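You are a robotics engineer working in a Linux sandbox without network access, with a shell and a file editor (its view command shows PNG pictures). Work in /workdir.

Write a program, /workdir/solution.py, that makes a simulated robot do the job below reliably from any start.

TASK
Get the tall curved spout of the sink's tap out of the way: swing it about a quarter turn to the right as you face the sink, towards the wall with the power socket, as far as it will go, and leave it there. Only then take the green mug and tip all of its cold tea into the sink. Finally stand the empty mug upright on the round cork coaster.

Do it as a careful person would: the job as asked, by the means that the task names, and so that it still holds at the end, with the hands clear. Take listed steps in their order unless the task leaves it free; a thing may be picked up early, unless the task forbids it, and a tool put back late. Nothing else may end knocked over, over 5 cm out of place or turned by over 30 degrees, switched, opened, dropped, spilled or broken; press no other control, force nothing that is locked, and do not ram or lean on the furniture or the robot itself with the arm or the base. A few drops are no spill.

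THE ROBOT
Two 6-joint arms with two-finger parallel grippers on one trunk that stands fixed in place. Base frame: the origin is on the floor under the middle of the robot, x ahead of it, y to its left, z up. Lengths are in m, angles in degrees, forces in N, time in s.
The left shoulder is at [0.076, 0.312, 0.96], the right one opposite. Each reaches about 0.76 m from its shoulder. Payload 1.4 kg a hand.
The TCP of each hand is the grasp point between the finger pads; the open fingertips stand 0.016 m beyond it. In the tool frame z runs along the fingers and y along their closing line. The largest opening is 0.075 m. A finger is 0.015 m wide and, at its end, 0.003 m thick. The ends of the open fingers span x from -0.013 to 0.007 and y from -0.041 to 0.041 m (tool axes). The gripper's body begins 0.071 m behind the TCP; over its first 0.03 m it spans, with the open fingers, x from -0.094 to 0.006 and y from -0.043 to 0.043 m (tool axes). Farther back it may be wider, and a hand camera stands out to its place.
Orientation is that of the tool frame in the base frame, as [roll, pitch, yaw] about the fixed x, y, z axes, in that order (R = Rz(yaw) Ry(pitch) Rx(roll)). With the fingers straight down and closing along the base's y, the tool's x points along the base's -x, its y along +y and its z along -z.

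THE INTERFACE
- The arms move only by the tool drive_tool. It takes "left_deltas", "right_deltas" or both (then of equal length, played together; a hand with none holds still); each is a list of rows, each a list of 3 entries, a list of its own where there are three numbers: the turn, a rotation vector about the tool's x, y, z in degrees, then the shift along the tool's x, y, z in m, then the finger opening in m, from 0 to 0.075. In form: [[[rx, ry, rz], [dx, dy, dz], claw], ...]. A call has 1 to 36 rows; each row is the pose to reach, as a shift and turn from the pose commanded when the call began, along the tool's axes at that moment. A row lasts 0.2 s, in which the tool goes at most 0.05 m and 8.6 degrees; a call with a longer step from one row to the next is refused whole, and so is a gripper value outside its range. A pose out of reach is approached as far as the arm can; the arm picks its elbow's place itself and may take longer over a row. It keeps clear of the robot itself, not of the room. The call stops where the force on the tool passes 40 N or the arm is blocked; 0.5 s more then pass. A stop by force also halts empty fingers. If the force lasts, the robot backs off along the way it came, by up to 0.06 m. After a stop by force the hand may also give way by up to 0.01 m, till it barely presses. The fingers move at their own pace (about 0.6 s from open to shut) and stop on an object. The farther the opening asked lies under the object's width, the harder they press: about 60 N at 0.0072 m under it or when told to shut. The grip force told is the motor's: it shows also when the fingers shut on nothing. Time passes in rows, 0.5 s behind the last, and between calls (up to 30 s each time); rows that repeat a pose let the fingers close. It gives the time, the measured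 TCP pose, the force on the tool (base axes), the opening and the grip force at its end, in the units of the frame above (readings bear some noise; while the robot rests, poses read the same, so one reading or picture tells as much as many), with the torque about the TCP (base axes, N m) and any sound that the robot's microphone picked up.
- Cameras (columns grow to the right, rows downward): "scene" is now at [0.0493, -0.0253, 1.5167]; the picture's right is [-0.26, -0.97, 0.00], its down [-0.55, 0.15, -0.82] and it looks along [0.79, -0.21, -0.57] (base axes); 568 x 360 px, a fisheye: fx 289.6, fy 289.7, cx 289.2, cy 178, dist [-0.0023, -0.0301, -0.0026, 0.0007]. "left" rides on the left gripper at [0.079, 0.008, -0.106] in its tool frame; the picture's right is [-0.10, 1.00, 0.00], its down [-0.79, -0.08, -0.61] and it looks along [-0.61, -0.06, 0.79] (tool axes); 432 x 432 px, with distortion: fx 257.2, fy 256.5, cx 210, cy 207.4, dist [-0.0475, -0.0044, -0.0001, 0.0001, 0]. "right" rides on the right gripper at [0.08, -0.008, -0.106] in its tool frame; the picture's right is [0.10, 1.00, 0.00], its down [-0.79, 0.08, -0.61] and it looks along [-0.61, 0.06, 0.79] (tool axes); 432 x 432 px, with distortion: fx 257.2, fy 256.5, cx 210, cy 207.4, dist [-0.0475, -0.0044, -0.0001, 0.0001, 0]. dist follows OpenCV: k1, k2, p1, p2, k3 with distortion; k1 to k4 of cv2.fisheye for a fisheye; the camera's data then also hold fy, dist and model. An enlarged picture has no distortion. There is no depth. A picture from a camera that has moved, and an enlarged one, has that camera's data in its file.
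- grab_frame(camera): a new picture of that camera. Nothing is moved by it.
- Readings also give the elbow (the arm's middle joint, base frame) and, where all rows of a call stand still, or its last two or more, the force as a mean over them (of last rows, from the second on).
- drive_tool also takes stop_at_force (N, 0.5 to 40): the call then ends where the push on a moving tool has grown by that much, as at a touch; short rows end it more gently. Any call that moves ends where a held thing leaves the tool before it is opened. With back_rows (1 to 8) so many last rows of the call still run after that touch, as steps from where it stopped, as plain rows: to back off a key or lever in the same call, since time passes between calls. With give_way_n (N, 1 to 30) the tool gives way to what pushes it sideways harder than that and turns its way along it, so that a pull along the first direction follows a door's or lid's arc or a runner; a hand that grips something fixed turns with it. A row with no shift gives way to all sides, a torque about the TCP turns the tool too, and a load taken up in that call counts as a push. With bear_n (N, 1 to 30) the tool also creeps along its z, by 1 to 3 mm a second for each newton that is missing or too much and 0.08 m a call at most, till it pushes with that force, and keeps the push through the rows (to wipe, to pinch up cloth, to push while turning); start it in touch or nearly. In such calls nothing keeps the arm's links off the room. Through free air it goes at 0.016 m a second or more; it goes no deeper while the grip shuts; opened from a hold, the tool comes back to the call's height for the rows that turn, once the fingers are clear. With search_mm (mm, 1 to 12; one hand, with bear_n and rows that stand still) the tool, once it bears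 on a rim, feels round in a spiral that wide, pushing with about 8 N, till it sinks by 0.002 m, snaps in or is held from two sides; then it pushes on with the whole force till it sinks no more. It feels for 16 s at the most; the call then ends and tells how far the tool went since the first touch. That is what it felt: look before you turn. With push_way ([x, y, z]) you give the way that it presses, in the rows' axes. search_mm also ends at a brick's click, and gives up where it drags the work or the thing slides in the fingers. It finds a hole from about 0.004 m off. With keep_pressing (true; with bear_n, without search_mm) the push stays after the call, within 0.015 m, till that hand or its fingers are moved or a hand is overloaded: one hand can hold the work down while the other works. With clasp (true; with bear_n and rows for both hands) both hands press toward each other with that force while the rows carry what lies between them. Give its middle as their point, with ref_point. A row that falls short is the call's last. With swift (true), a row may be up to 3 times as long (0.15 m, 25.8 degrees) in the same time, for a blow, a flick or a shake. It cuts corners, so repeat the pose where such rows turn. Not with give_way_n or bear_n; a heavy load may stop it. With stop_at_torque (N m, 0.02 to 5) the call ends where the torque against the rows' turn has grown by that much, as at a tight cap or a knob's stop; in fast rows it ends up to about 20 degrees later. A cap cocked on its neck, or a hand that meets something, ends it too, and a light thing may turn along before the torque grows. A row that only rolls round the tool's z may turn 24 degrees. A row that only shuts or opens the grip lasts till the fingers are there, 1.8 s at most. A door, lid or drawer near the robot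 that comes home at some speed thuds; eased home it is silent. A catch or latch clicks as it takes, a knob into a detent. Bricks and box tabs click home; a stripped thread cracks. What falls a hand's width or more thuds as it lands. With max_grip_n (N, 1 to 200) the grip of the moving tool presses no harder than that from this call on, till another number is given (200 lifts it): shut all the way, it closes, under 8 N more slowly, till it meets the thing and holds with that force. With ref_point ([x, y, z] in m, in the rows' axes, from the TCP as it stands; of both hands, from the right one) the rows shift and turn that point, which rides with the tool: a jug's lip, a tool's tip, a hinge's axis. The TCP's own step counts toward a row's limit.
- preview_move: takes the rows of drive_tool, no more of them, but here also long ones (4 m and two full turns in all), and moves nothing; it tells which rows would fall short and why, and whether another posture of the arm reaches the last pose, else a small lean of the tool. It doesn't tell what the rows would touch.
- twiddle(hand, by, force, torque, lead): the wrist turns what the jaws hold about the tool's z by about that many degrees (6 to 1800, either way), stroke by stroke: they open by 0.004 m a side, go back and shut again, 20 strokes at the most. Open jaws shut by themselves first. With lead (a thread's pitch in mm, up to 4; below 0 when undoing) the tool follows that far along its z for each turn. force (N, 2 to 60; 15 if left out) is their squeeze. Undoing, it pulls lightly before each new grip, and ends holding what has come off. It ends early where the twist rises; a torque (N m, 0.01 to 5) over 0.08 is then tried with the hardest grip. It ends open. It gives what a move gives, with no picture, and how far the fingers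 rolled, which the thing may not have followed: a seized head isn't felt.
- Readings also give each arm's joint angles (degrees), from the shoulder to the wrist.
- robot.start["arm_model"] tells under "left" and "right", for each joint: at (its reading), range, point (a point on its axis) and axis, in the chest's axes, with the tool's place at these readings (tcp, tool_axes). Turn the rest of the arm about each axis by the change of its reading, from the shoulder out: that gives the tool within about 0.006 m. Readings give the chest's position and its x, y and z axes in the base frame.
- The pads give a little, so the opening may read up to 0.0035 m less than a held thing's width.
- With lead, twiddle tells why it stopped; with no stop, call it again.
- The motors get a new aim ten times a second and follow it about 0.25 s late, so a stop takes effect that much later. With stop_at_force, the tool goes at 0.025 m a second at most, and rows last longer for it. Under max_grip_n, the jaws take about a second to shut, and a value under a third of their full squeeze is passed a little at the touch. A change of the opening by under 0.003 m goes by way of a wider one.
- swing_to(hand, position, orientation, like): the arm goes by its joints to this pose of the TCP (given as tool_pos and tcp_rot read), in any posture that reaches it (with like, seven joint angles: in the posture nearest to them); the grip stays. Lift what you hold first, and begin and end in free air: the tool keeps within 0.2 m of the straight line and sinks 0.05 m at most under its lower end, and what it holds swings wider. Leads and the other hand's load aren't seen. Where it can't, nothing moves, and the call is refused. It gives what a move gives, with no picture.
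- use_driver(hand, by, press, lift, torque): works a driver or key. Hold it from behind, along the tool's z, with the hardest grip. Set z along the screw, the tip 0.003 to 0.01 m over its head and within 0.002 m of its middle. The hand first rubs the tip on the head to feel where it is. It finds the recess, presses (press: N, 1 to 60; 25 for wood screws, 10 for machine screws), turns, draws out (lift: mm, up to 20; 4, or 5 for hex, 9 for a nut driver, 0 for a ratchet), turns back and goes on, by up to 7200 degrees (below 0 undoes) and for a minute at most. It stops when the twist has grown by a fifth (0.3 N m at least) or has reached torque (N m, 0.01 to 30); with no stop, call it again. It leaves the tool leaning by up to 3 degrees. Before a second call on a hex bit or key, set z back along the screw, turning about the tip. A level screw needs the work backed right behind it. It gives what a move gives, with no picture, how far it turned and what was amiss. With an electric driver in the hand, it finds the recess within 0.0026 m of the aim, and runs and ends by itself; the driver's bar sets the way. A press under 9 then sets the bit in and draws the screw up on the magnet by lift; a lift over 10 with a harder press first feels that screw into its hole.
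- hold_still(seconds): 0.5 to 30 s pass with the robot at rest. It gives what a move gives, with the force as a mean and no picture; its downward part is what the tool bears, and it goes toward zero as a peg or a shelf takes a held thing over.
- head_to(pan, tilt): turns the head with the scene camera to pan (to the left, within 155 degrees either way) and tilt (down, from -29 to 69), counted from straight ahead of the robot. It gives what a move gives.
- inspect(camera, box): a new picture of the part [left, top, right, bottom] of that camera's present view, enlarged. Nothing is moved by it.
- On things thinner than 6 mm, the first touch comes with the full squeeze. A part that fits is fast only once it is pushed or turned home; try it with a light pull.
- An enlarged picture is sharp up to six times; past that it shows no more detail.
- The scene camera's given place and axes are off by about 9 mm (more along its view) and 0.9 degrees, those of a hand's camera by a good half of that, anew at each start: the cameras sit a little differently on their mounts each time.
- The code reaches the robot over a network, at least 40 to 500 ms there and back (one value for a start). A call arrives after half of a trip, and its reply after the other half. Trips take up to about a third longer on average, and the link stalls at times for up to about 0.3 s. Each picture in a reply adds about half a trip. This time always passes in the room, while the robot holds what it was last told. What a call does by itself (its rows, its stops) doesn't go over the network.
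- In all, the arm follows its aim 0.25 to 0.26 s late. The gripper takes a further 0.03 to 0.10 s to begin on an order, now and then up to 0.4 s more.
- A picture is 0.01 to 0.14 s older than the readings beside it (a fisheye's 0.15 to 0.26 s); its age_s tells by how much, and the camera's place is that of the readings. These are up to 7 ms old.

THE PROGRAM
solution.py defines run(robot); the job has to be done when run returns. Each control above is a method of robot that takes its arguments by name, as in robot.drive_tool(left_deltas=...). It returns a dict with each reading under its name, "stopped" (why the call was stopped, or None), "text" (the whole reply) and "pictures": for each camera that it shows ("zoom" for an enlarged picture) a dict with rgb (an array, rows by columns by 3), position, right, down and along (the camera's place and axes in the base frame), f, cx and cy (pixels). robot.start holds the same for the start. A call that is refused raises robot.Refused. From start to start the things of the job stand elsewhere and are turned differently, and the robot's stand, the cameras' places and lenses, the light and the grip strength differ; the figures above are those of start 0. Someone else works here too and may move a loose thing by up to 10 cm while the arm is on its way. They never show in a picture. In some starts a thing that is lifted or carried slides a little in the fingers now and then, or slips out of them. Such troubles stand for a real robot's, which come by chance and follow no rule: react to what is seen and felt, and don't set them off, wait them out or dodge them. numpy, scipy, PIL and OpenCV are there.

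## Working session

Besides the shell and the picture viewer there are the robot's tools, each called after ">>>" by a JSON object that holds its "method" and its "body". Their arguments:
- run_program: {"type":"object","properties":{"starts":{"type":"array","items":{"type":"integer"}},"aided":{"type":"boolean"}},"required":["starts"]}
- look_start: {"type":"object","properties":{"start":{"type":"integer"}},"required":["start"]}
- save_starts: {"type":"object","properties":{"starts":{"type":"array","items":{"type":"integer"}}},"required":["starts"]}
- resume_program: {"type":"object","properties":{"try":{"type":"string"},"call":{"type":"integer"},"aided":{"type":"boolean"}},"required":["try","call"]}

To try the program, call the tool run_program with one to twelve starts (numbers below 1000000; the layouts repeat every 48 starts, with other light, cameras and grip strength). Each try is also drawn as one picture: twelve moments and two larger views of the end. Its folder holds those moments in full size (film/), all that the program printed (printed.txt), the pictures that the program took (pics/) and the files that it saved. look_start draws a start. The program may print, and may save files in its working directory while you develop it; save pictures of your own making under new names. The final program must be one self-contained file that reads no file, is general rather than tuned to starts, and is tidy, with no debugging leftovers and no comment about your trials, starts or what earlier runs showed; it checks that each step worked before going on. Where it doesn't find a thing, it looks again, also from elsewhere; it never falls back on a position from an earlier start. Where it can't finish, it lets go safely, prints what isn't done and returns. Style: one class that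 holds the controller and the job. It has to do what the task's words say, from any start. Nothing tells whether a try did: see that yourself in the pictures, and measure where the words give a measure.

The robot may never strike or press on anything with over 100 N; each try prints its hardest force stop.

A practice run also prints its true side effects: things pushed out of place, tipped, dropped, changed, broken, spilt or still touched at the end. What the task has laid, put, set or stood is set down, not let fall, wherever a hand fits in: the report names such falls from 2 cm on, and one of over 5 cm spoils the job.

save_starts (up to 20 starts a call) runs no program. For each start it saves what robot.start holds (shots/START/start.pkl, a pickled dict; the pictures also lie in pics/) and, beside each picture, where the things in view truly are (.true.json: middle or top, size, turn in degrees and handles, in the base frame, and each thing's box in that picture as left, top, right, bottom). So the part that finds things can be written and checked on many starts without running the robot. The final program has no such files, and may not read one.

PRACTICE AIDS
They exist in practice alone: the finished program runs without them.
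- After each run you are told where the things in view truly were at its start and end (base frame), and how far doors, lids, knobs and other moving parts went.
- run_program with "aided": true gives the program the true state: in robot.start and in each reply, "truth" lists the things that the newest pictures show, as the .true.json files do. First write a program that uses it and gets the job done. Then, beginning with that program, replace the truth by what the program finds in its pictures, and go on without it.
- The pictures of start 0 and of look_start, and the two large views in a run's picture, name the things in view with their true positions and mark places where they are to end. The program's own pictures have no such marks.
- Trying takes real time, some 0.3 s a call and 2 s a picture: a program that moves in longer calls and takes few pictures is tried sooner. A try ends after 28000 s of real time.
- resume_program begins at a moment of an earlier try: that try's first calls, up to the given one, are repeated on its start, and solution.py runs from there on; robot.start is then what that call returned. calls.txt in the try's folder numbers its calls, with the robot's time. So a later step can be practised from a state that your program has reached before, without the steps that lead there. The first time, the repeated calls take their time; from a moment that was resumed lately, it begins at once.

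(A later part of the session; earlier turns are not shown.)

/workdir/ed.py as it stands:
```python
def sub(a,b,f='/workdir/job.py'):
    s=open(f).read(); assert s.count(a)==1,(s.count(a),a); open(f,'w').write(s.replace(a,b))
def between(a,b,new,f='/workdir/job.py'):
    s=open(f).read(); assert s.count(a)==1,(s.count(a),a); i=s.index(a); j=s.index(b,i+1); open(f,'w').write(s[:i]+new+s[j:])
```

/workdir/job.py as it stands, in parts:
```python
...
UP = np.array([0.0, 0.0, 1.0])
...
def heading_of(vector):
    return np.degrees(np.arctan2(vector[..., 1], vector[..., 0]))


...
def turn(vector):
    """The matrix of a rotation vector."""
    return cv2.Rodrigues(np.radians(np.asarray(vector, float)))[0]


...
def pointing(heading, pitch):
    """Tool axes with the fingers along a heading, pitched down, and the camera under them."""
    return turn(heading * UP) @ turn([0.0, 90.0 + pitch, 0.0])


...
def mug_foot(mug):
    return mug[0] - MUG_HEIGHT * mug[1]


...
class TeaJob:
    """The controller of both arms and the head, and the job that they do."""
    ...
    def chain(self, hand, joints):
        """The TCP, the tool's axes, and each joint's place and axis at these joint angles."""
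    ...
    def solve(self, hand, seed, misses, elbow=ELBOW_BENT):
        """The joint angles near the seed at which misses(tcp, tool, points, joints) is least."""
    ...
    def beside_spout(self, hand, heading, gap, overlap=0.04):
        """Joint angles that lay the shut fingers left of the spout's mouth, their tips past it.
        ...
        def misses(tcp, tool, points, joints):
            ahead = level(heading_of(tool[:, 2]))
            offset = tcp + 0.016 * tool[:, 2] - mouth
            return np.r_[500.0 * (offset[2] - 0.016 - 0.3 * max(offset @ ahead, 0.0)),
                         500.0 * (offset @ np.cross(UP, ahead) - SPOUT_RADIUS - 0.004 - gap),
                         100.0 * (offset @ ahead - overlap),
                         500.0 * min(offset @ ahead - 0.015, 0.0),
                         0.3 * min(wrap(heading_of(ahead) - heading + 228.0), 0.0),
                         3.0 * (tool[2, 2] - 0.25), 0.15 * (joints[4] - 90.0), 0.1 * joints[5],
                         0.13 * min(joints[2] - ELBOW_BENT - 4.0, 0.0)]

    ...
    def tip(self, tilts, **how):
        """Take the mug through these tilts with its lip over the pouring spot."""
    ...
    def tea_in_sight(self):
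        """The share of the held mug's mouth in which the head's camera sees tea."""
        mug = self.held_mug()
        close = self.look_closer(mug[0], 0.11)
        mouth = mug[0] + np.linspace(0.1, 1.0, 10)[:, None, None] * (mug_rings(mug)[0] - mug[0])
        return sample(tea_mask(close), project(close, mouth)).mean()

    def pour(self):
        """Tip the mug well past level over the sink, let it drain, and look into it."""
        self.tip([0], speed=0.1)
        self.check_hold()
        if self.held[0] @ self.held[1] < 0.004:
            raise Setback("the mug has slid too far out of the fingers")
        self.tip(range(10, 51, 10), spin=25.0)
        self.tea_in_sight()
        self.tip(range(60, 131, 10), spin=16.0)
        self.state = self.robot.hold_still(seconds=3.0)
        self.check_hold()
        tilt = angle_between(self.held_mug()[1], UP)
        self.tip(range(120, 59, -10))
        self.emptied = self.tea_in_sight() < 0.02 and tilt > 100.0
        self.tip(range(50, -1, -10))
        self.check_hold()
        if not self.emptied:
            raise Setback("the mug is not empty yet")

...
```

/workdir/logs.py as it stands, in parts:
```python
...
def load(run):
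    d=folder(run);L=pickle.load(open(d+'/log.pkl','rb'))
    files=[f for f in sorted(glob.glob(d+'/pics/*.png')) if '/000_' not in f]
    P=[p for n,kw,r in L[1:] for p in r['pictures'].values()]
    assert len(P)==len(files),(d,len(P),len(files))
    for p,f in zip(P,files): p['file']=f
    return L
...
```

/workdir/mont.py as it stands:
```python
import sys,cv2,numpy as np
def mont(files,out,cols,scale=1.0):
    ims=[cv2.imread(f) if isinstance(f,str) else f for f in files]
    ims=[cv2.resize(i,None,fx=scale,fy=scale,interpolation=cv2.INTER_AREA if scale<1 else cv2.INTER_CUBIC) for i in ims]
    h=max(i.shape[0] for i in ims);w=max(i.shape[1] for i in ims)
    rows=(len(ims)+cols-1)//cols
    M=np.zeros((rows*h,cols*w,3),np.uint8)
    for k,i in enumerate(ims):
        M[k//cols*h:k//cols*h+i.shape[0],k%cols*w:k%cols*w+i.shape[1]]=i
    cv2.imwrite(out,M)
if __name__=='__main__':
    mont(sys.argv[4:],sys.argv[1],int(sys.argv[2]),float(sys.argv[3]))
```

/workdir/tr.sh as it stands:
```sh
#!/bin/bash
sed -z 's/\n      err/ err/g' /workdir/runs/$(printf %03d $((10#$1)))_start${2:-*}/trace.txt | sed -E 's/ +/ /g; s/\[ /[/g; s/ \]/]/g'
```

```bash
cd /workdir && ./tr.sh 15 22 | head -40; echo; ./tr.sh 15 20 | head -30
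```

```text
1 park<get_ready l [0.242 0.467 1.108] w 75.0 q [-35 -10 84 86 92 -36] [0.42 0.262 0.957] 0 err [1 0 -2]
2 park<get_ready l [0.251 0.525 1.159] w 75.0 q [-50 -20 89 61 90 0] [0.42 0.262 0.957] 0 err [1 -2 -1]
4 park<get_ready r [0.483 -0.196 1.103] w 74.7 q [12 32 35 85 90 13] [0.42 0.262 0.957] 0 err [0 0 -7]
5 park<get_ready r [0.251 -0.525 1.159] w 74.7 q [-50 -20 90 60 90 0] [0.42 0.262 0.957] 0 err [1 1 -1]
 10 find_sink [0.645 -0.076 0.91]
 12 find_spout 151.5
13 push_spout<swing_spout r [0.699 0.077 1.149] w 0.1 q [30 60 38 -27 90 0] -34.0 err [-2 -1 8]
14 push_spout<swing_spout r [0.683 -0.017 1.134] w 0.1 q [19 43 66 -29 69 6] -14.1 stopped in row 30 (right hand): the force on the tool passed its limit at 40 N (the readings are from after the stop); the commanded pose is now the measured one ['stops so far: 1, the hardest at 40 N']
SETBACK the right arm stopped: stopped in row 30 (right hand): the force on the tool passed its limit at 40 N (the readings are from after the stop); the commanded pose is now the measured one
15 push_spout<swing_spout r [0.676 -0.023 1.123] w 0.1 q [20 40 72 -32 72 6] -13.7 ['stops so far: 1, the hardest at 40 N'] err [9 -2 -12]
16 push_spout<swing_spout r [0.554 -0.104 1.128] w 0.1 q [15 9 116 -45 68 6] -13.7 ['stops so far: 1, the hardest at 40 N'] err [6 2 -7]
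17 park<push_spout<swing_spout r [0.228 -0.505 1.152] w 0.1 q [-50 -27 96 61 92 3] -13.7 ['stops so far: 1, the hardest at 40 N'] err [-22 21 -8]
 20 find_spout 165.0
21 push_spout<swing_spout r [0.688 0.035 1.151] w 0.1 q [28 48 57 -30 90 0] -23.3 ['stops so far: 1, the hardest at 40 N'] err [-1 -3 9]
22 push_spout<swing_spout r [0.682 -0.023 1.141] w 0.1 q [19 41 68 -31 71 6] -11.9 stopped in row 25 (right hand): the force on the tool passed its limit at 40 N (the readings are from after the stop); the commanded pose is now the measured one ['stops so far: 2, the hardest at 40 N']
SETBACK the right arm stopped: stopped in row 25 (right hand): the force on the tool passed its limit at 40 N (the readings are from after the stop); the commanded pose is now the measured one
23 push_spout<swing_spout r [0.675 -0.031 1.134] w 0.1 q [20 38 74 -34 75 6] -11.1 ['stops so far: 2, the hardest at 40 N'] err [9 -5 -7]
24 push_spout<swing_spout r [0.549 -0.106 1.139] w 0.1 q [16 7 117 -46 72 6] -11.1 ['stops so far: 2, the hardest at 40 N'] err [5 1 -4]
25 park<push_spout<swing_spout r [0.223 -0.504 1.152] w 0.1 q [-51 -28 97 61 92 3] -11.1 ['stops so far: 2, the hardest at 40 N'] err [-26 22 -8]
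 28 find_spout 169.5
29 push_spout<swing_spout r [0.684 0.022 1.149] w 0.1 q [27 45 63 -33 90 0] -19.3 ['stops so far: 2, the hardest at 40 N'] err [-2 -1 7]
30 push_spout<swing_spout r [0.683 -0.025 1.141] w 0.1 q [19 41 68 -31 72 6] -10.7 stopped in row 23 (right hand): the force on the tool passed its limit at 40 N (the readings are from after the stop); the commanded pose is now the measured one ['stops so far: 3, the hardest at 40 N']
SETBACK the right arm stopped: stopped in row 23 (right hand): the force on the tool passed its limit at 40 N (the readings are from after the stop); the commanded pose is now the measured one
31 push_spout<swing_spout r [0.674 -0.033 1.133] w 0.1 q [20 38 75 -34 76 5] -10.0 ['stops so far: 3, the hardest at 40 N'] err [8 -5 -8]
32 push_spout<swing_spout r [0.549 -0.105 1.137] w 0.1 q [16 7 118 -46 73 5] -10.0 ['stops so far: 3, the hardest at 40 N'] err [5 1 -5]
33 park<push_spout<swing_spout r [0.225 -0.506 1.153] w 0.1 q [-51 -27 96 60 92 3] -10.0 ['stops so far: 3, the hardest at 40 N'] err [-25 20 -7]
 36 find_spout 171.0
37 push_spout<swing_spout r [0.684 0.016 1.149] w 0.1 q [27 44 64 -33 90 0] -19.1 ['stops so far: 3, the hardest at 40 N'] err [-2 -2 7]
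38 push_spout<swing_spout r [0.682 -0.02 1.142] w 0.1 q [19 42 66 -30 70 7] -13.4 stopped in row 24 (right hand): the force on the tool passed its limit at 40 N (the readings are from after the stop); the commanded pose is now the measured one ['stops so far: 4, the hardest at 40 N']
SETBACK the right arm stopped: stopped in row 24 (right hand): the force on the tool passed its limit at 40 N (the readings are from after the stop); the commanded pose is now the measured one
39 push_spout<swing_spout r [0.675 -0.027 1.134] w 0.1 q [20 39 73 -33 74 6] -12.4 ['stops so far: 4, the hardest at 40 N'] err [10 -4 -8]
40 push_spout<swing_spout r [0.552 -0.105 1.139] w 0.1 q [15 8 116 -46 70 6] -12.4 ['stops so far: 4, the hardest at 40 N'] err [6 1 -4]
41 park<push_spout<swing_spout r [0.223 -0.502 1.152] w 0.1 q [-50 -28 97 61 92 3] -12.4 ['stops so far: 4, the hardest at 40 N'] err [-27 24 -8]

1 park<get_ready l [0.308 0.297 1.106] w 75.3 q [1 -8 82 85 90 0] [0.516 0.407 0.957] 0 err [1 -1 -4]
2 park<get_ready l [0.251 0.525 1.16] w 75.3 q [-50 -20 90 61 90 0] [0.516 0.407 0.957] 0 err [1 -1 -1]
4 park<get_ready r [0.307 -0.302 1.106] w 75.3 q [-1 -8 82 85 90 0] [0.516 0.407 0.957] 0 err [1 -1 -4]
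5 park<get_ready r [0.249 -0.525 1.16] w 75.3 q [-50 -20 89 61 90 0] [0.516 0.407 0.957] 0 err [0 1 0]
 10 find_sink [0.696 -0.025 0.91]
 12 find_spout 148.5
13 push_spout<swing_spout l [0.791 0.134 1.134] w 0.0 q [14 64 37 -33 93 1] -30.0 err [-2 3 -3]
14 push_spout<swing_spout l [0.751 0. 1.138] w 0.0 q [24 67 31 -31 92 0] -4.4 err [2 8 5]
15 push_spout<swing_spout l [0.742 0.009 1.134] w 0.0 q [23 61 45 -38 91 1] -4.3 err [1 -4 -4]
16 push_spout<swing_spout l [0.613 0.074 1.131] w 0.0 q [22 26 106 -63 91 1] -4.3 err [3 -3 -7]
17 park<push_spout<swing_spout l [0.251 0.529 1.158] w 0.0 q [-50 -20 90 59 90 0] -4.3 err [1 3 -2]
 18 push_spout False
 20 find_spout 180.0
21 push_spout<swing_spout r [0.727 0.038 1.141] w 0.2 q [26 63 36 -30 88 0] -24.6 err [-2 1 2]
22 push_spout<swing_spout r [0.806 -0.174 1.134] w 0.2 q [9 70 27 -29 78 -35] -24.8 err [-2 1 9]
23 push_spout<swing_spout r [0.812 -0.192 1.121] w 0.2 q [8 70 28 -31 92 6] -24.8 err [0 3 -2]
24 push_spout<swing_spout r [0.813 -0.211 1.128] w 0.2 q [7 70 28 -30 99 26] -24.8 err [-1 3 4]
25 push_spout<swing_spout r [0.815 -0.23 1.123] w 0.2 q [6 70 28 -30 101 26] -24.8 err [0 3 -3]
26 push_spout<swing_spout r [0.817 -0.249 1.12] w 0.2 q [5 70 28 -30 101 22] -24.8 err [1 4 -8]
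27 push_spout<swing_spout r [0.817 -0.269 1.127] w 0.2 q [4 70 28 -31 100 15] -24.8 err [1 3 -3]
28 push_spout<swing_spout r [0.805 -0.262 1.118] w 0.2 q [4 63 43 -38 100 15] -24.8 err [3 -2 -11]
29 push_spout<swing_spout r [0.662 -0.232 1.125] w 0.2 q [10 28 103 -64 105 13] -24.8 err [4 -1 -8]
30 park<push_spout<swing_spout r [0.253 -0.528 1.157] w 0.2 q [-50 -20 90 59 90 0] -24.8 err [3 -2 -3]
 31 push_spout False
 33 find_spout 154.5
SETBACK the spout has not come to its stop
 35 find_spout 154.5
36 push_spout<swing_spout l [0.787 0.115 1.129] w 0.0 q [15 64 37 -32 93 1] -24.8 err [0 3 -8]
37 push_spout<swing_spout l [0.745 -0.017 1.137] w 0.0 q [26 69 29 -31 95 5] 0.5 err [1 8 7]
38 push_spout<swing_spout l [0.735 -0.007 1.137] w 0.0 q [25 61 44 -38 94 5] 1.1 err [1 -3 0]
```

```bash
cd /workdir && cat t_plan.py; cat lib.py | head -60; ls shots
```

```text
import pickle,json,job,numpy as np
from job import *
np.set_printoptions(precision=3,suppress=True,linewidth=200)
for n in (0,4,6,9,20,31,14):
    S=pickle.load(open(f'shots/{n}/start.pkl','rb'))
    d=json.load(open(f'shots/{n}/pics/000_scene.true.json'));T=d['things'] if isinstance(d,dict) else d
    g=lambda k:[t for t in T if t['name']==k][0]
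    class R: start=S
    J=TeaJob(R);J.sink=np.r_[g('sink bowl')['centre'][:2],0.91];J.coaster=np.array(g('coaster')['top'])
    span=np.linalg.norm((J.coaster-J.arms['left']['points'][0])[:2]);pitch=np.interp(span,[0.58,0.7],[45,33])+6
    J.held=np.array([[-0.005,-0.033,0.018],UP,[1,0,0]])@pointing(0,pitch)
    J.aim['left']=np.array([10,0,100,20,90,0.])
    print(n,round(span,3),round(pitch))
    def fol(h,path,**k):
        q=path[-1];J.aim[h]=q;tcp,tool,P,_=J.chain(h,q);m=J.held@tool.T;m[0]+=tcp
        lip=m[0]+0.039*tool@J.away_from_fingers();low=m[0]+0.039*unit(m[1]*m[1,2]-UP+1e-9)
        print('  ',q.round(),'tilt',round(angle_between(m[1],UP)),'dir',round(heading_of(m[1])),'low-sink',low-J.sink,'foot-c',mug_foot(m)-J.coaster,'wz',P[3:,2].min().round(3),'cam',tcp+tool@[0.079,0.008,-0.106]-J.sink)
    J.follow=fol
    for a in ([0],range(10,71,10),range(80,131,10)): J.tip(a)
    J.tip(range(120,-1,-10));J.carry(J.coaster,[0.045,0])
import numpy as np, cv2, pickle
from scipy.spatial.transform import Rotation as Rot, Slerp
from scipy.optimize import least_squares
def rot(axis,deg): return Rot.from_rotvec(np.radians(deg)*np.asarray(axis,float)).as_matrix()
def aim(heading,pitch,roll=0):
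    base=np.array([[0,0,1],[0,1,0],[-1,0,0]],float)
    return rot([0,0,1],heading)@rot([0,1,0],pitch)@base@rot([0,0,1],roll)
class Arm:
    def __init__(s,start,hand):
        m=start['arm_model'][hand]
        s.idx=[i for i in range(7) if np.linalg.norm(m['axis'][i])>0.5]
        s.c=np.array(start['chest position'])
        s.at=np.array(m['at'])[s.idx]; s.rng=np.array(m['range'])[s.idx]
        s.pt=np.array(m['point'])[s.idx]+s.c; s.ax=np.array(m['axis'])[s.idx]
        s.ax/=np.linalg.norm(s.ax,axis=1)[:,None]
        s.tcp=np.array(m['tcp'])+s.c; s.R=Rot.from_matrix(np.array(m['tool_axes']).T).as_matrix()
    def fk(s,q,full=False):
        R=np.eye(3);t=np.zeros(3);P=[];A=[]
        for i in range(6):
            P.append(R@s.pt[i]+t);A.append(R@s.ax[i])
            r=cv2.Rodrigues(s.ax[i]*np.radians(q[i]-s.at[i]))[0]
            t=t+R@(s.pt[i]-r@s.pt[i]);R=R@r
        if full: return R@s.tcp+t,R@s.R,np.array(P),np.array(A)
        return R@s.tcp+t,R@s.R
    def ik(s,p,R,q0,margin=0):
        q=np.array(q0,float)
        for it in range(100):
            pp,RR,P,A=s.fk(q,True)
            e=np.r_[p-pp,0.2*cv2.Rodrigues(R@RR.T)[0].ravel()]
            if np.linalg.norm(e)<1e-4: break
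            J=np.vstack([np.cross(A,pp-P).T,0.2*A.T])
            dq=np.degrees(np.linalg.solve(J.T@J+1e-4*np.eye(6),J.T@e))
            dq*=min(1,15/np.abs(dq).max())
            q=np.clip(q+dq,s.rng[:,0]+margin,s.rng[:,1]-margin)
        return q,np.linalg.norm(e)
def pose(r,h): return np.array(r[h+'_tool_pos']),Rot.from_euler('xyz',r[h+'_tcp_rot'],degrees=True).as_matrix()
def camR(c): return Rot.from_matrix(np.array([c['right'],c['down'],c['along']]).T).as_matrix()
def project(c,P):
    X=(np.atleast_2d(P)-c['position'])@camR(c)
    x=X[:,:2]/X[:,2:]
    r=np.linalg.norm(x,axis=1)+1e-12
    m=c.get('model')
    if m=='fisheye':
        t=np.arctan(r);k=c['dist'];x=x*(t*(1+k[0]*t**2+k[1]*t**4+k[2]*t**6+k[3]*t**8)/r)[:,None]
    elif m=='radial':
        k=c['dist'];x=x*(1+k[0]*r**2+k[1]*r**4)[:,None]
    return x*[c['f'],c.get('fy',c['f'])]+[c['cx'],c['cy']]
def rays(c,uv):
    uv=np.atleast_2d(np.asarray(uv,float))
    K=np.array([[c['f'],0,c['cx']],[0,c.get('fy',c['f']),c['cy']],[0,0,1]])
    m=c.get('model')
    if m=='fisheye': x=cv2.fisheye.undistortPoints(uv[:,None],K,np.array(c['dist'],float))[:,0]
    elif m=='radial': x=cv2.undistortPoints(uv[:,None],K,np.array(c['dist'],float))[:,0]
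    else: x=(uv-K[:2,2])/[K[0,0],K[1,1]]
    d=np.c_[x,np.ones(len(x))]@camR(c).T
    return d/np.linalg.norm(d,axis=1)[:,None]
def onplane(c,uv,z):
    d=rays(c,uv);p=np.array(c['position']);return p+d*((z-p[2])/d[:,2])[:,None]
class Ctl:
    def __init__(s,robot):
0
1
10
11
12
13
14
15
16
17
18
19
2
20
21
22
23
24
25
26
27
28
29
3
30
31
4
5
6
7
8
9
```

```bash
cd /workdir && python3 - <<'E'
from ed import *
sub("500.0 * min(offset @ ahead - 0.015, 0.0),","500.0 * min(offset @ ahead - min(overlap, 0.015), 0.0),")
sub("        self.tea_in_sight()\n        self.tip(range(60","        self.tip(range(60")
E
cat > t_sp2.py <<'E'
import pickle,json,job,numpy as np,sys
from job import *
np.set_printoptions(precision=3,suppress=True,linewidth=200)
for n in map(int,sys.argv[1:]):
    S=pickle.load(open(f'shots/{n}/start.pkl','rb'))
    d=json.load(open(f'shots/{n}/pics/000_scene.true.json'));T=d['things'] if isinstance(d,dict) else d
    g=lambda k:[t for t in T if t['name']==k][0]
    class R: start=S
    J=TeaJob(R);J.sink=np.r_[g('sink bowl')['centre'][:2],0.91];print(n,J.sink)
    h0=180 if J.beside_spout('right',150,0.045)[1]<0.03 else 150
    for h,gap,ov in [(h0,0.045,b) for b in (-0.14,-0.08,-0.02,0.04)]+[(h,0,0.04) for h in (180,210,225,240)]+[(240,-e,0.04+0.3*e) for e in (0.02,0.06,0.1)]:
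        q,o=J.beside_spout('right',h,gap,ov);tcp,tool=J.chain('right',q)[:2]
        print('  ',h,gap,round(ov,3),q.round(),round(o,3),tcp,round(heading_of(tool[:,2])))
E
python3 t_sp2.py 22 20 9; ./tr.sh 15 14 | grep -v "park\|spout" | cut -c1-170 | sed -n 1,90p
```

```text
22 [ 0.644 -0.076  0.91 ]
   150 0.045 -0.14 [ 31.  16. 111. -51.  90.   0.] -0.14 [ 0.549 -0.009  1.13 ] 31
   150 0.045 -0.08 [ 31.  28.  93. -46.  90.   0.] -0.08 [0.601 0.022 1.13 ] 31
   150 0.045 -0.02 [ 31.  42.  71. -38.  90.   0.] -0.02 [0.652 0.052 1.13 ] 31
   150 0.045 0.04 [ 31.  62.  37. -28.  89.  -0.] 0.038 [0.702 0.082 1.14 ] 31
   180 0 0.04 [ 21.  42.  69. -35.  90.   0.] 0.04 [ 0.706 -0.053  1.142] 21
   210 0 0.04 [ 12.  42.  69. -35.  90.   0.] 0.04 [ 0.734 -0.151  1.142] 12
   225 0 0.04 [  9.  49.  57. -30.  90.   0.] 0.04 [ 0.766 -0.192  1.142] 9
   240 0 0.04 [  5.  63.  37. -30.  85.  -1.] 0.038 [ 0.803 -0.222  1.14 ] 11
   240 -0.02 0.046 [  3.  65.  35. -32.  84.  -2.] 0.039 [ 0.807 -0.241  1.139] 10
   240 -0.06 0.058 [ -0.  68.  31. -32.  83.  -3.] 0.038 [ 0.812 -0.282  1.139] 8
   240 -0.1 0.07 [ -3.  69.  28. -31.  83.  -4.] 0.039 [ 0.814 -0.323  1.139] 5
20 [ 0.695 -0.026  0.91 ]
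   180 0.045 -0.14 [ 27.  17. 109. -51.  90.   0.] -0.14 [ 0.573 -0.042  1.13 ] 27
   180 0.045 -0.08 [ 27.  30.  92. -46.  90.   0.] -0.08 [ 0.627 -0.015  1.13 ] 27
   180 0.045 -0.02 [ 27.  43.  69. -37.  90.   0.] -0.02 [0.68  0.012 1.13 ] 27
   180 0.045 0.04 [ 26.  64.  36. -30.  88.  -0.] 0.035 [0.729 0.037 1.139] 28
   180 0 0.04 [ 23.  65.  35. -31.  89.  -0.] 0.033 [ 0.75  -0.005  1.138] 24
   210 0 0.04 [ 15.  63.  36. -30.  90.  -0.] 0.036 [ 0.781 -0.101  1.139] 16
   225 0 0.04 [ 12.  68.  31. -31.  89.  -1.] 0.022 [ 0.798 -0.144  1.134] 13
   240 0 0.04 [  8.  70.  28. -29.  77. -39.] -0.003 [ 0.809 -0.179  1.124] 23
   240 -0.02 0.046 [  8.  70.  28. -31.  91.   5.] -0.008 [ 0.812 -0.199  1.122] 6
   240 -0.06 0.058 [  6.  70.  28. -30. 102.  30.] 0.002 [ 0.816 -0.237  1.126] -7
   240 -0.1 0.07 [  3.  70.  28. -31. 101.  18.] 0.01 [ 0.816 -0.275  1.129] -8
9 [ 0.695 -0.226  0.91 ]
   150 0.045 -0.14 [ 18.  16. 112. -52.  90.   0.] -0.14 [ 0.598 -0.123  1.13 ] 18
   150 0.045 -0.08 [ 18.  28.  94. -47.  90.   0.] -0.08 [ 0.655 -0.104  1.13 ] 18
   150 0.045 -0.02 [ 18.  41.  73. -38.  90.   0.] -0.02 [ 0.712 -0.085  1.13 ] 18
   150 0.045 0.04 [ 18.  61.  37. -26.  90.  -0.] 0.039 [ 0.768 -0.067  1.141] 19
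   180 0 0.04 [  7.  47.  61. -32.  90.   0.] 0.04 [ 0.761 -0.208  1.142] 7
   210 0 0.04 [ -0.  54.  48. -26.  90.  -0.] 0.04 [ 0.789 -0.306  1.142] 0
   225 0 0.04 [ -4.  66.  34. -31.  89.  -0.] 0.03 [ 0.81  -0.346  1.137] -3
   240 0 0.04 [ -7.  70.  28. -29.  76. -39.] -0.001 [ 0.815 -0.373  1.125] 9
   240 -0.02 0.046 [ -7.  70.  28. -30.  82. -25.] -0.006 [ 0.813 -0.393  1.123] 1
   240 -0.06 0.058 [-10.  70.  28. -30.  96.  18.] 0.001 [ 0.807 -0.432  1.125] -16
   240 -0.1 0.07 [-12.  70.  28. -31.  97.  14.] 0.008 [ 0.798 -0.469  1.128] -20
 10 find_sink [0.645 -0.082 0.91]
SETBACK the right arm stopped: stopped in row 30 (right hand): the force on the tool passed its limit at 40 N (the readings are from after the stop); the commanded pose i
SETBACK the right arm stopped: stopped in row 24 (right hand): the force on the tool passed its limit at 40 N (the readings are from after the stop); the commanded pose i
 40 match_coaster [0.742 0.283 0.916]
 42 fit [0.424 0.311 1.005] lean[1. 1.] h0 m4.3
 42 fit [0.424 0.311 1.005] lean[1. 1.] h-147 m4.0
 42 find_mug [0.424 0.311 1.005] lean[1. 1.] h-147 foot [0.422 0.31 0.91] true [0.425 0.32 0.957] -132.0
43 pick_up l [0.387 0.338 1.054] w 39.9 q [-4 -23 120 31 96 4] [0.425 0.32 0.957] 0 ['stops so far: 2, the hardest at 40 N'] err [-3 0 -1]
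 44 fit [0.424 0.311 1.005] lean[1. 1.] h-147 m3.5
 45 find_hand_mount [0.001 0.003 -0.005]
 46 fit [0.426 0.318 0.995] lean[2. 1.] h-147 m2.2
47 close_in<pick_up l [0.424 0.35 1.023] w 39.9 q [-6 -15 122 21 95 3] [0.425 0.32 0.957] 0 ['stops so far: 2, the hardest at 40 N'] err [-3 -2 1]
 48 fit [0.426 0.319 0.996] lean[3. 1.] h-147 m2.3
49 close_in<pick_up l [0.423 0.35 0.982] w 39.9 q [-6 -13 128 14 94 3] [0.425 0.32 0.957] 0 ['stops so far: 2, the hardest at 40 N'] err [-3 -3 2]
 50 fit [0.432 0.32 0.995] lean[4. 0.] h-147 m2.8
51 close_in<pick_up l [0.428 0.354 0.975] w 39.9 q [-7 -11 128 12 94 3] [0.425 0.32 0.957] 0 ['stops so far: 2, the hardest at 40 N'] err [-6 -2 -3]
 52 fit [0.434 0.32 0.995] lean[5. 0.] h-147 m3.0
53 close_in<pick_up l [0.435 0.354 0.979] w 39.9 q [-7 -10 127 12 94 3] [0.425 0.32 0.957] 0 ['stops so far: 2, the hardest at 40 N'] err [-4 -2 -4]
 54 fit [0.435 0.32 0.995] lean[6. 1.] h-147 m2.6
55 set_fingers<pick_up l [0.435 0.353 0.98] w 11.9 q [-7 -10 127 12 94 3] [0.43 0.32 0.958] 1 ['stops so far: 2, the hardest at 40 N'] err [-4 -3 -3]
 held ahead -9 left -32 depth 14.0 pitch 32 side -0
 56 fit [0.437 0.32 0.996] lean[3. 0.] h-147 m2.8
 held ahead -5 left -32 depth 15.7 pitch 36 side -0
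57 pick_up l [0.434 0.355 1.022] w 8.9 q [-7 -10 116 25 94 2] [0.436 0.323 0.994] 6 ['stops so far: 2, the hardest at 40 N'] err [-5 -1 -11]
 58 fit [0.436 0.32 1.035] lean[-2. -3.] h-147 m3.0
 held ahead -4 left -34 depth 15.0 pitch 43 side -1
59 tip<pour l [0.586 0.102 1.042] w 8.8 q [19 37 50 47 85 -4] [0.567 0.072 1.014] 2 ['stops so far: 2, the hardest at 40 N'] err [-7 2 -3]
 60 fit [0.568 0.073 1.057] lean[0. -1.] h176 m3.2
 held ahead -4 left -34 depth 15.5 pitch 44 side -2
61 tip<pour l [0.638 0.041 1.044] w 8.8 q [26 38 61 21 84 -59] [0.635 0.04 0.994] 49 ['stops so far: 2, the hardest at 40 N'] err [-3 0 -19]
 62 tea_in_sight 0.181
63 tip<pour l [0.561 0.009 1.11] w 8.8 q [33 32 112 -71 85 -114] [0.586 0.02 1.099] 124 ['stops so far: 2, the hardest at 40 N'] err [0 1 0]
 65 fit [0.564 0.017 1.074] lean[-48. -10.] h92 m3.2
 held ahead -5 left -35 depth 15.4 pitch 43 side -2
66 tip<pour l [0.629 0.032 1.065] w 8.7 q [27 31 76 4 84 -68] [0.635 0.026 1.015] 61 ['stops so far: 2, the hardest at 40 N'] err [-5 -2 1]
 67 tea_in_sight 0.0
68 tip<pour l [0.593 0.1 1.035] w 8.6 q [19 39 48 47 84 -3] [0.574 0.066 1.007] 4 ['stops so far: 2, the hardest at 40 N'] err [-2 -1 -9]
 69 fit [0.573 0.072 1.051] lean[-2. 1.] h176 m3.0
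 held ahead -5 left -34 depth 15.9 pitch 47 side -2
70 carry<stand_on_coaster l [0.705 0.312 1.037] w 7.4 q [1 51 36 36 100 13] [0.72 0.278 1.013] 23 ['stops so far: 2, the hardest at 40 N'] err [-5 -4 2]
 71 fit [0.707 0.279 1.052] lean[-20. -1.] h-141 m2.8
 held ahead -2 left -35 depth 13.8 pitch 53 side -2
 72 fit [0.71 0.271 1.052] lean[-21. -1.] h-141 m2.7
 held ahead -1 left -43 depth 12.7 pitch 54 side -1
 72 match_coaster [0.742 0.283 0.916]
 72 sight_coaster [0.004 -0.011 0.]
73 carry<lower<stand_on_coaster l [0.692 0.322 0.992] w 7.4 q [0 53 37 40 102 18] [0.707 0.288 0.968] 16 ['stops so far: 2, the hardest at 40 N'] err [-6 -2 6]
74 lower<stand_on_coaster l [0.692 0.321 0.989] w 7.3 q [0 54 36 41 102 18] [0.709 0.288 0.967] 16 ['stops so far: 2, the hardest at 40 N'] err [-5 -3 3]
 75 fit [0.705 0.283 1.004] lean[-14. -0.] h-136 m2.8
 held ahead 1 left -42 depth 11.7 pitch 53 side -1
 75 match_coaster None
 77 match_coaster None
 78 match_coaster None
SETBACK the cork coaster is not to be seen
85 carry<let_go l [0.68 0.322 1.018] w 7.3 q [0 51 35 44 102 18] [0.697 0.287 0.993] 16 ['stops so far: 2, the hardest at 40 N'] err [-2 -1 -16]
86 carry<let_go l [0.421 0.35 1.04] w 7.3 q [-9 -2 98 48 85 -6] [0.421 0.318 1.011] 2 ['stops so far: 2, the hardest at 40 N'] err [1 -1 -3]
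87 carry<lower<let_go l [0.419 0.352 0.987] w 7.3 q [-10 -3 110 37 85 -6] [0.417 0.319 0.958] 2 ['stops so far: 2, the hardest at 40 N'] err [-2 0 -2]
88 lower<let_go l [0.418 0.351 0.986] w 7.3 q [-10 -3 111 37 85 -6] [0.417 0.319 0.958] 2 ['stops so far: 2, the hardest at 40 N'] err [-3 -1 -3]
89 set_fingers<release<let_go l [0.418 0.351 0.986] w 28.6 q [-10 -3 111 37 84 -6] [0.417 0.321 0.957] 0 ['stops so far: 2, the hardest at 40 N'] err [-3 0 -3]
90 release<let_go l [0.418 0.35 1.048] w 28.6 q [-10 -3 97 50 84 -6] [0.417 0.321 0.957] 0 ['stops so far: 2, the hardest at 40 N'] err [-3 -1 -3]
91 release<let_go l [0.42 0.35 1.109] w 28.6 q [-10 2 78 65 84 -6] [0.417 0.321 0.957] 0 ['stops so far: 2, the hardest at 40 N'] err [-1 -1 -2]
 97 match_coaster [0.745 0.284 0.916]
 99 fit [0.417 0.312 1.005] lean[1. 1.] h0 m4.3
 99 fit [0.418 0.312 1.004] lean[1. 0.] h-126 m4.0
 99 find_mug [0.418 0.312 1.004] lean[1. 0.] h-126 foot [0.416 0.312 0.909] true [0.417 0.321 0.957] -124.0
100 pick_up l [0.384 0.338 1.054] w 40.4 q [-4 -24 120 31 96 4] [0.417 0.321 0.957] 0 ['stops so far: 2, the hardest at 40 N'] err [1 -1 0]
 101 fit [0.418 0.312 1.004] lean[1. 0.] h-126 m3.5
 102 find_hand_mount [0. 0.002 -0.002]
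 103 fit [0.422 0.319 0.994] lean[1. 1.] h-126 m2.6
104 close_in<pick_up l [0.422 0.352 1.026] w 40.4 q [-7 -16 122 21 94 4] [0.417 0.321 0.957] 0 ['stops so far: 2, the hardest at 40 N'] err [0 0 4]
 105 fit [0.422 0.32 0.996] lean[2. 1.] h-126 m2.5
106 close_in<pick_up l [0.422 0.353 0.983] w 40.4 q [-7 -14 130 12 94 3] [0.417 0.321 0.957] 0 ['stops so far: 2, the hardest at 40 N'] err [0 -1 3]
 107 fit [0.426 0.319 0.994] lean[4. 1.] h-126 m2.9
108 close_in<pick_up l [0.426 0.353 0.98] w 40.4 q [-7 -13 130 11 94 3] [0.417 0.321 0.957] 0 ['stops so far: 2, the hardest at 40 N'] err [1 0 4]
 109 fit [0.426 0.32 0.994] lean[4. 1.] h-126 m2.9
110 set_fingers<pick_up l [0.426 0.353 0.979] w 12.7 q [-7 -13 130 11 94 3] [0.42 0.321 0.958] 1 ['stops so far: 2, the hardest at 40 N'] err [1 0 4]
 held ahead -8 left -32 depth 14.3 pitch 33 side -1
 111 fit [0.429 0.321 0.995] lean[1. 1.] h-126 m3.4
 held ahead -5 left -32 depth 15.6 pitch 36 side 0
112 pick_up l [0.424 0.354 1.022] w 9.5 q [-7 -14 120 22 94 3] [0.425 0.323 0.997] 7 ['stops so far: 2, the hardest at 40 N'] err [-1 1 -3]
 113 fit [0.425 0.32 1.037] lean[-6. -2.] h-126 m3.6
 held ahead -5 left -34 depth 15.8 pitch 44 side -1
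114 carry<stand_on_coaster l [0.713 0.321 1.048] w 9.4 q [0 51 34 34 99 10] [0.718 0.289 1.025] 15 ['stops so far: 2, the hardest at 40 N'] err [-2 3 13]
 115 fit [0.714 0.287 1.064] lean[-14. -1.] h-123 m3.1
 held ahead -4 left -35 depth 15.3 pitch 43 side -2
 116 fit [0.71 0.281 1.069] lean[-14. -1.] h-123 m3.0
 held ahead -7 left -40 depth 20.7 pitch 43 side -2
 116 match_coaster [0.744 0.283 0.916]
 116 sight_coaster [-0.011 -0. 0.]
117 carry<lower<stand_on_coaster l [0.719 0.324 0.996] w 9.4 q [0 56 35 33 101 12] [0.723 0.291 0.973] 11 ['stops so far: 2, the hardest at 40 N'] err [-4 2 13]
```

```bash
cd /workdir && grep -n "min(overlap" job.py; grep -n "tea_in_sight" job.py; ./tr.sh 15 14 | grep -v "park\|spout" | cut -c1-150 | grep "coaster\|SETB\|find_mug" | sed -n 8,70p; python3 logs.py 15:14 40 72 75 77
```

```text
589:                         500.0 * min(offset @ ahead - min(overlap, 0.015), 0.0),
733:    def tea_in_sight(self):
752:        self.emptied = self.tea_in_sight() < 0.02 and tilt > 100.0
73 carry<lower<stand_on_coaster l [0.692 0.322 0.992] w 7.4 q [0 53 37 40 102 18] [0.707 0.288 0.968] 16 ['stops so far: 2, the hardest at 40 N'] err 
74 lower<stand_on_coaster l [0.692 0.321 0.989] w 7.3 q [0 54 36 41 102 18] [0.709 0.288 0.967] 16 ['stops so far: 2, the hardest at 40 N'] err [-5 -3
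 75 match_coaster None
 77 match_coaster None
 78 match_coaster None
SETBACK the cork coaster is not to be seen
 97 match_coaster [0.745 0.284 0.916]
 99 find_mug [0.418 0.312 1.004] lean[1. 0.] h-126 foot [0.416 0.312 0.909] true [0.417 0.321 0.957] -124.0
114 carry<stand_on_coaster l [0.713 0.321 1.048] w 9.4 q [0 51 34 34 99 10] [0.718 0.289 1.025] 15 ['stops so far: 2, the hardest at 40 N'] err [-2 3 
 116 match_coaster [0.744 0.283 0.916]
 116 sight_coaster [-0.011 -0. 0.]
117 carry<lower<stand_on_coaster l [0.719 0.324 0.996] w 9.4 q [0 56 35 33 101 12] [0.723 0.291 0.973] 11 ['stops so far: 2, the hardest at 40 N'] err
118 lower<stand_on_coaster l [0.72 0.324 0.989] w 9.4 q [0 57 34 34 101 12] [0.725 0.291 0.967] 11 ['stops so far: 2, the hardest at 40 N'] err [-2 2 
 119 match_coaster [0.742 0.284 0.916]
 119 sight_coaster [-0.004 0.001 -0.]
120 set_fingers<release<stand_on_coaster l [0.721 0.324 0.991] w 28.3 q [0 57 34 33 101 12] [0.726 0.301 0.963] 0 ['stops so far: 2, the hardest at 40
121 release<stand_on_coaster l [0.724 0.324 1.042] w 28.3 q [0 54 31 33 100 12] [0.726 0.301 0.963] 0 ['stops so far: 2, the hardest at 40 N'] err [1 
122 release<stand_on_coaster l [0.511 0.273 1.112] w 28.3 q [8 4 87 35 107 18] [0.726 0.301 0.963] 0 ['stops so far: 2, the hardest at 40 N'] err [6 -
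 126 find_mug [0.727 0.293 1.009] lean[1. -0.] h-87 foot [0.726 0.294 0.914] true [0.726 0.301 0.963] -84.0
 128 match_coaster [0.745 0.282 0.916]
SETBACK the mug does not stand squarely on the coaster
 130 match_coaster [0.745 0.282 0.916]
 132 find_mug [0.727 0.293 1.009] lean[1. -0.] h-87 foot [0.726 0.294 0.914] true [0.726 0.301 0.963] -84.0
151 carry<stand_on_coaster l [0.727 0.318 1.032] w 11.3 q [0 55 31 32 98 6] [0.726 0.285 1.005] 9 ['stops so far: 2, the hardest at 40 N'] err [1 2 -9
 153 match_coaster [0.745 0.283 0.916]
 153 sight_coaster [-0.008 -0.004 0.]
154 carry<lower<stand_on_coaster l [0.732 0.323 1.003] w 11.3 q [0 57 34 29 98 7] [0.73 0.288 0.977] 7 ['stops so far: 2, the hardest at 40 N'] err [-
155 lower<stand_on_coaster l [0.732 0.323 0.992] w 11.3 q [0 58 32 31 98 7] [0.73 0.288 0.966] 6 ['stops so far: 2, the hardest at 40 N'] err [-3 0 1]
 156 match_coaster [0.744 0.282 0.916]
 156 sight_coaster [-0.005 -0. -0.]
157 set_fingers<release<stand_on_coaster l [0.734 0.323 0.994] w 28.3 q [0 58 33 29 98 7] [0.732 0.29 0.963] 0 ['stops so far: 2, the hardest at 40 N'
158 release<stand_on_coaster l [0.734 0.323 1.037] w 28.3 q [0 54 34 28 98 7] [0.732 0.29 0.963] 0 ['stops so far: 2, the hardest at 40 N'] err [0 0 -
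159 release<stand_on_coaster l [0.508 0.284 1.113] w 28.3 q [6 -1 93 28 103 11] [0.732 0.29 0.963] 0 ['stops so far: 2, the hardest at 40 N'] err [4 1
 163 find_mug [0.734 0.282 1.009] lean[0. -0.] h-81 foot [0.734 0.282 0.914] true [0.732 0.29 0.963] -76.0
SETBACK the cork coaster is not to be seen
SETBACK the cork coaster is not to be seen
SETBACK the cork coaster is not to be seen
SETBACK the cork coaster is not to be seen
SETBACK the cork coaster is not to be seen
```

View /workdir/v/a.png

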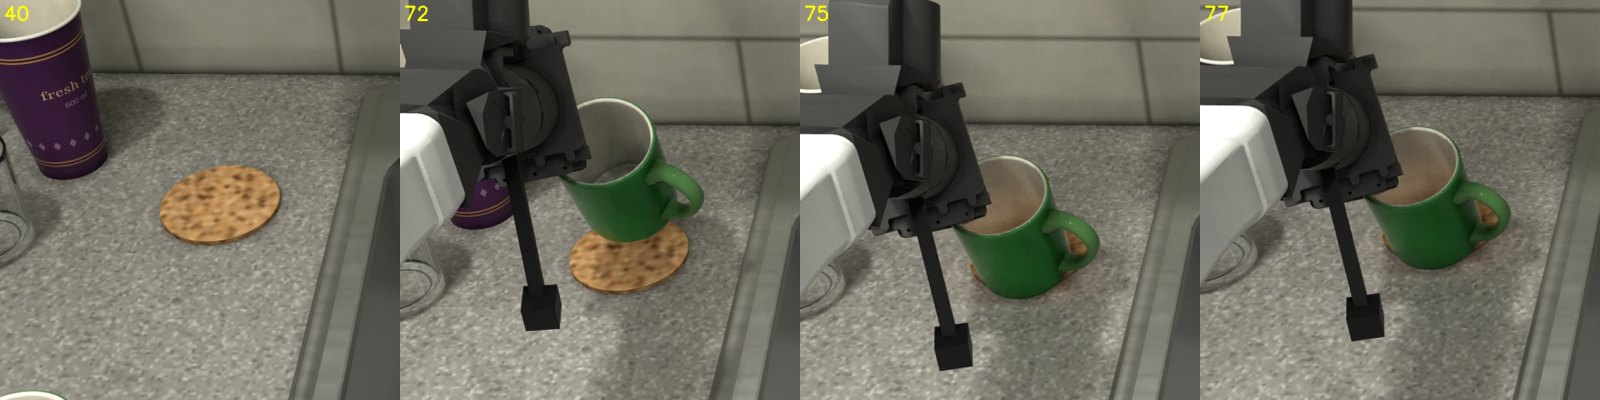

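```bash
cd /workdir && cat > t_reach.py <<'E'
import pickle,json,job,numpy as np,sys
from job import *
np.set_printoptions(precision=3,suppress=True,linewidth=200)
rows=[]
for n in range(32):
    S=pickle.load(open(f'shots/{n}/start.pkl','rb'))
    d=json.load(open(f'shots/{n}/pics/000_scene.true.json'));T=d['things'] if isinstance(d,dict) else d
    g=lambda k:[t for t in T if t['name']==k][0]
    class R: start=S
    J=TeaJob(R);sh=J.arms['left']['points'][0]
    try:
        c=np.array(g('coaster')['top']);m=np.array(g('mug')['centre']);rows.append((np.linalg.norm((c-sh)[:2]),n,c[:2],m[:2],g('mug')['yaw'],np.array(g('sink bowl')['centre'][:2])))
    except Exception as e: print(n,e)
for r in sorted(rows,key=lambda r:r[0]): print(round(r[0],3),*r[1:])
print(sh)
for el in (34,28):
  for p in (30,35,40,45,50,55):
    J.held=np.array([[-0.005,-0.034,0.015],UP,[1,0,0]])@pointing(0,p)
    out=[]
    for lean in (0,8,16):
        ax=turn([0,-lean,0])@UP
        q=J.solve('left',np.array([0,50,40,30,90,0.]),lambda tcp,tool,P,j:np.r_[[5,500,500]*(tcp+tool@mug_foot(J.held)-[1.0,0.29,0.916]),100*(tool@J.held[1]-ax)],el)
        tcp,tool=J.chain('left',q)[:2];out.append((tcp+tool@mug_foot(J.held))[0]-sh[0])
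    print(el,p,np.array(out),q.round())
E
python3 t_reach.py
```

```text
0.446 4 [0.502 0.362] [0.374 0.223] -119.0 [ 0.644 -0.076]
0.468 29 [0.527 0.324] [0.385 0.262] 36.0 [ 0.644 -0.076]
0.478 24 [0.53  0.214] [0.382 0.244] -3.0 [ 0.644 -0.126]
0.493 19 [0.549 0.236] [0.387 0.232] 87.0 [ 0.644 -0.176]
0.506 11 [0.566 0.289] [0.38  0.318] -159.0 [ 0.644 -0.076]
0.538 3 [0.596 0.255] [0.415 0.306] 111.0 [ 0.644 -0.076]
0.55 2 [0.608 0.256] [0.451 0.184] 166.0 [ 0.644 -0.176]
0.55 21 [0.597 0.179] [0.386 0.19 ] -39.0 [ 0.644 -0.176]
0.561 27 [0.611 0.194] [0.398 0.175] 60.0 [ 0.644 -0.176]
0.58 15 [0.633 0.207] [0.463 0.132] 0.0 [ 0.644 -0.176]
0.583 23 [0.642 0.335] [0.372 0.303] 71.0 [ 0.644 -0.076]
0.584 25 [0.627 0.16 ] [0.404 0.224] -40.0 [ 0.644 -0.176]
0.592 17 [0.643 0.196] [0.397 0.232] 155.0 [ 0.644 -0.176]
0.593 1 [0.642 0.184] [0.393 0.178] 63.0 [ 0.644 -0.176]
0.595 7 [0.651 0.228] [0.394 0.207] -32.0 [ 0.644 -0.126]
0.596 0 [0.651 0.224] [0.469 0.153] 52.0 [ 0.644 -0.176]
0.598 30 [0.648 0.191] [0.443 0.205] -23.0 [ 0.644 -0.176]
0.606 8 [0.648 0.154] [0.389 0.208] -46.0 [ 0.644 -0.176]
0.606 28 [0.666 0.299] [0.507 0.288] -22.0 [ 0.644 -0.076]
0.613 18 [0.665 0.204] [0.417 0.196] 54.0 [ 0.644 -0.176]
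0.616 22 [0.676 0.307] [0.418 0.243] -97.0 [ 0.644 -0.076]
0.622 9 [0.653 0.112] [0.463 0.185] 130.0 [ 0.695 -0.226]
0.626 16 [0.678 0.4  ] [0.511 0.358] 66.0 [ 0.695 -0.026]
0.627 10 [0.676 0.181] [0.398 0.236] 91.0 [ 0.644 -0.176]
0.635 31 [0.689 0.385] [0.451 0.354] 59.0 [0.644 0.024]
0.635 13 [0.687 0.199] [0.398 0.247] 1.0 [ 0.644 -0.176]
0.653 12 [0.713 0.297] [0.476 0.401] -162.0 [ 0.695 -0.026]
0.668 5 [0.712 0.153] [0.428 0.22 ] 56.0 [ 0.644 -0.176]
0.672 6 [0.69  0.067] [0.414 0.067] 87.0 [ 0.644 -0.276]
0.673 26 [0.732 0.256] [0.443 0.282] -65.0 [ 0.644 -0.076]
0.685 14 [0.745 0.292] [0.412 0.306] -132.0 [ 0.644 -0.076]
0.717 20 [0.774 0.36 ] [0.497 0.406] -177.0 [ 0.695 -0.026]
[0.06  0.3   0.919]
34 30 [0.675 0.717 0.754] [  0.  65.  34.   6. 102.   7.]
34 35 [0.654 0.699 0.739] [  0.  63.  34.  13. 101.   8.]
34 40 [0.631 0.678 0.722] [ -0.  60.  34.  20. 100.   9.]
34 45 [0.608 0.657 0.703] [ -0.  58.  34.  28. 101.  11.]
34 50 [0.585 0.635 0.683] [-1. 56. 34. 34. 99. 11.]
34 55 [0.561 0.612 0.662] [ -0.  55.  34.  42. 101.  16.]
28 30 [0.679 0.721 0.758] [  0.  68.  28.   9. 101.   6.]
28 35 [0.658 0.703 0.743] [  0.  66.  28.  16. 101.   8.]
28 40 [0.636 0.683 0.726] [  0.  63.  28.  23. 101.  10.]
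28 45 [0.613 0.662 0.708] [ -0.  61.  28.  31. 101.  11.]
28 50 [0.589 0.639 0.688] [ -0.  60.  28.  38. 101.  13.]
28 55 [0.565 0.616 0.666] [ -0.  58.  28.  45. 101.  16.]
```

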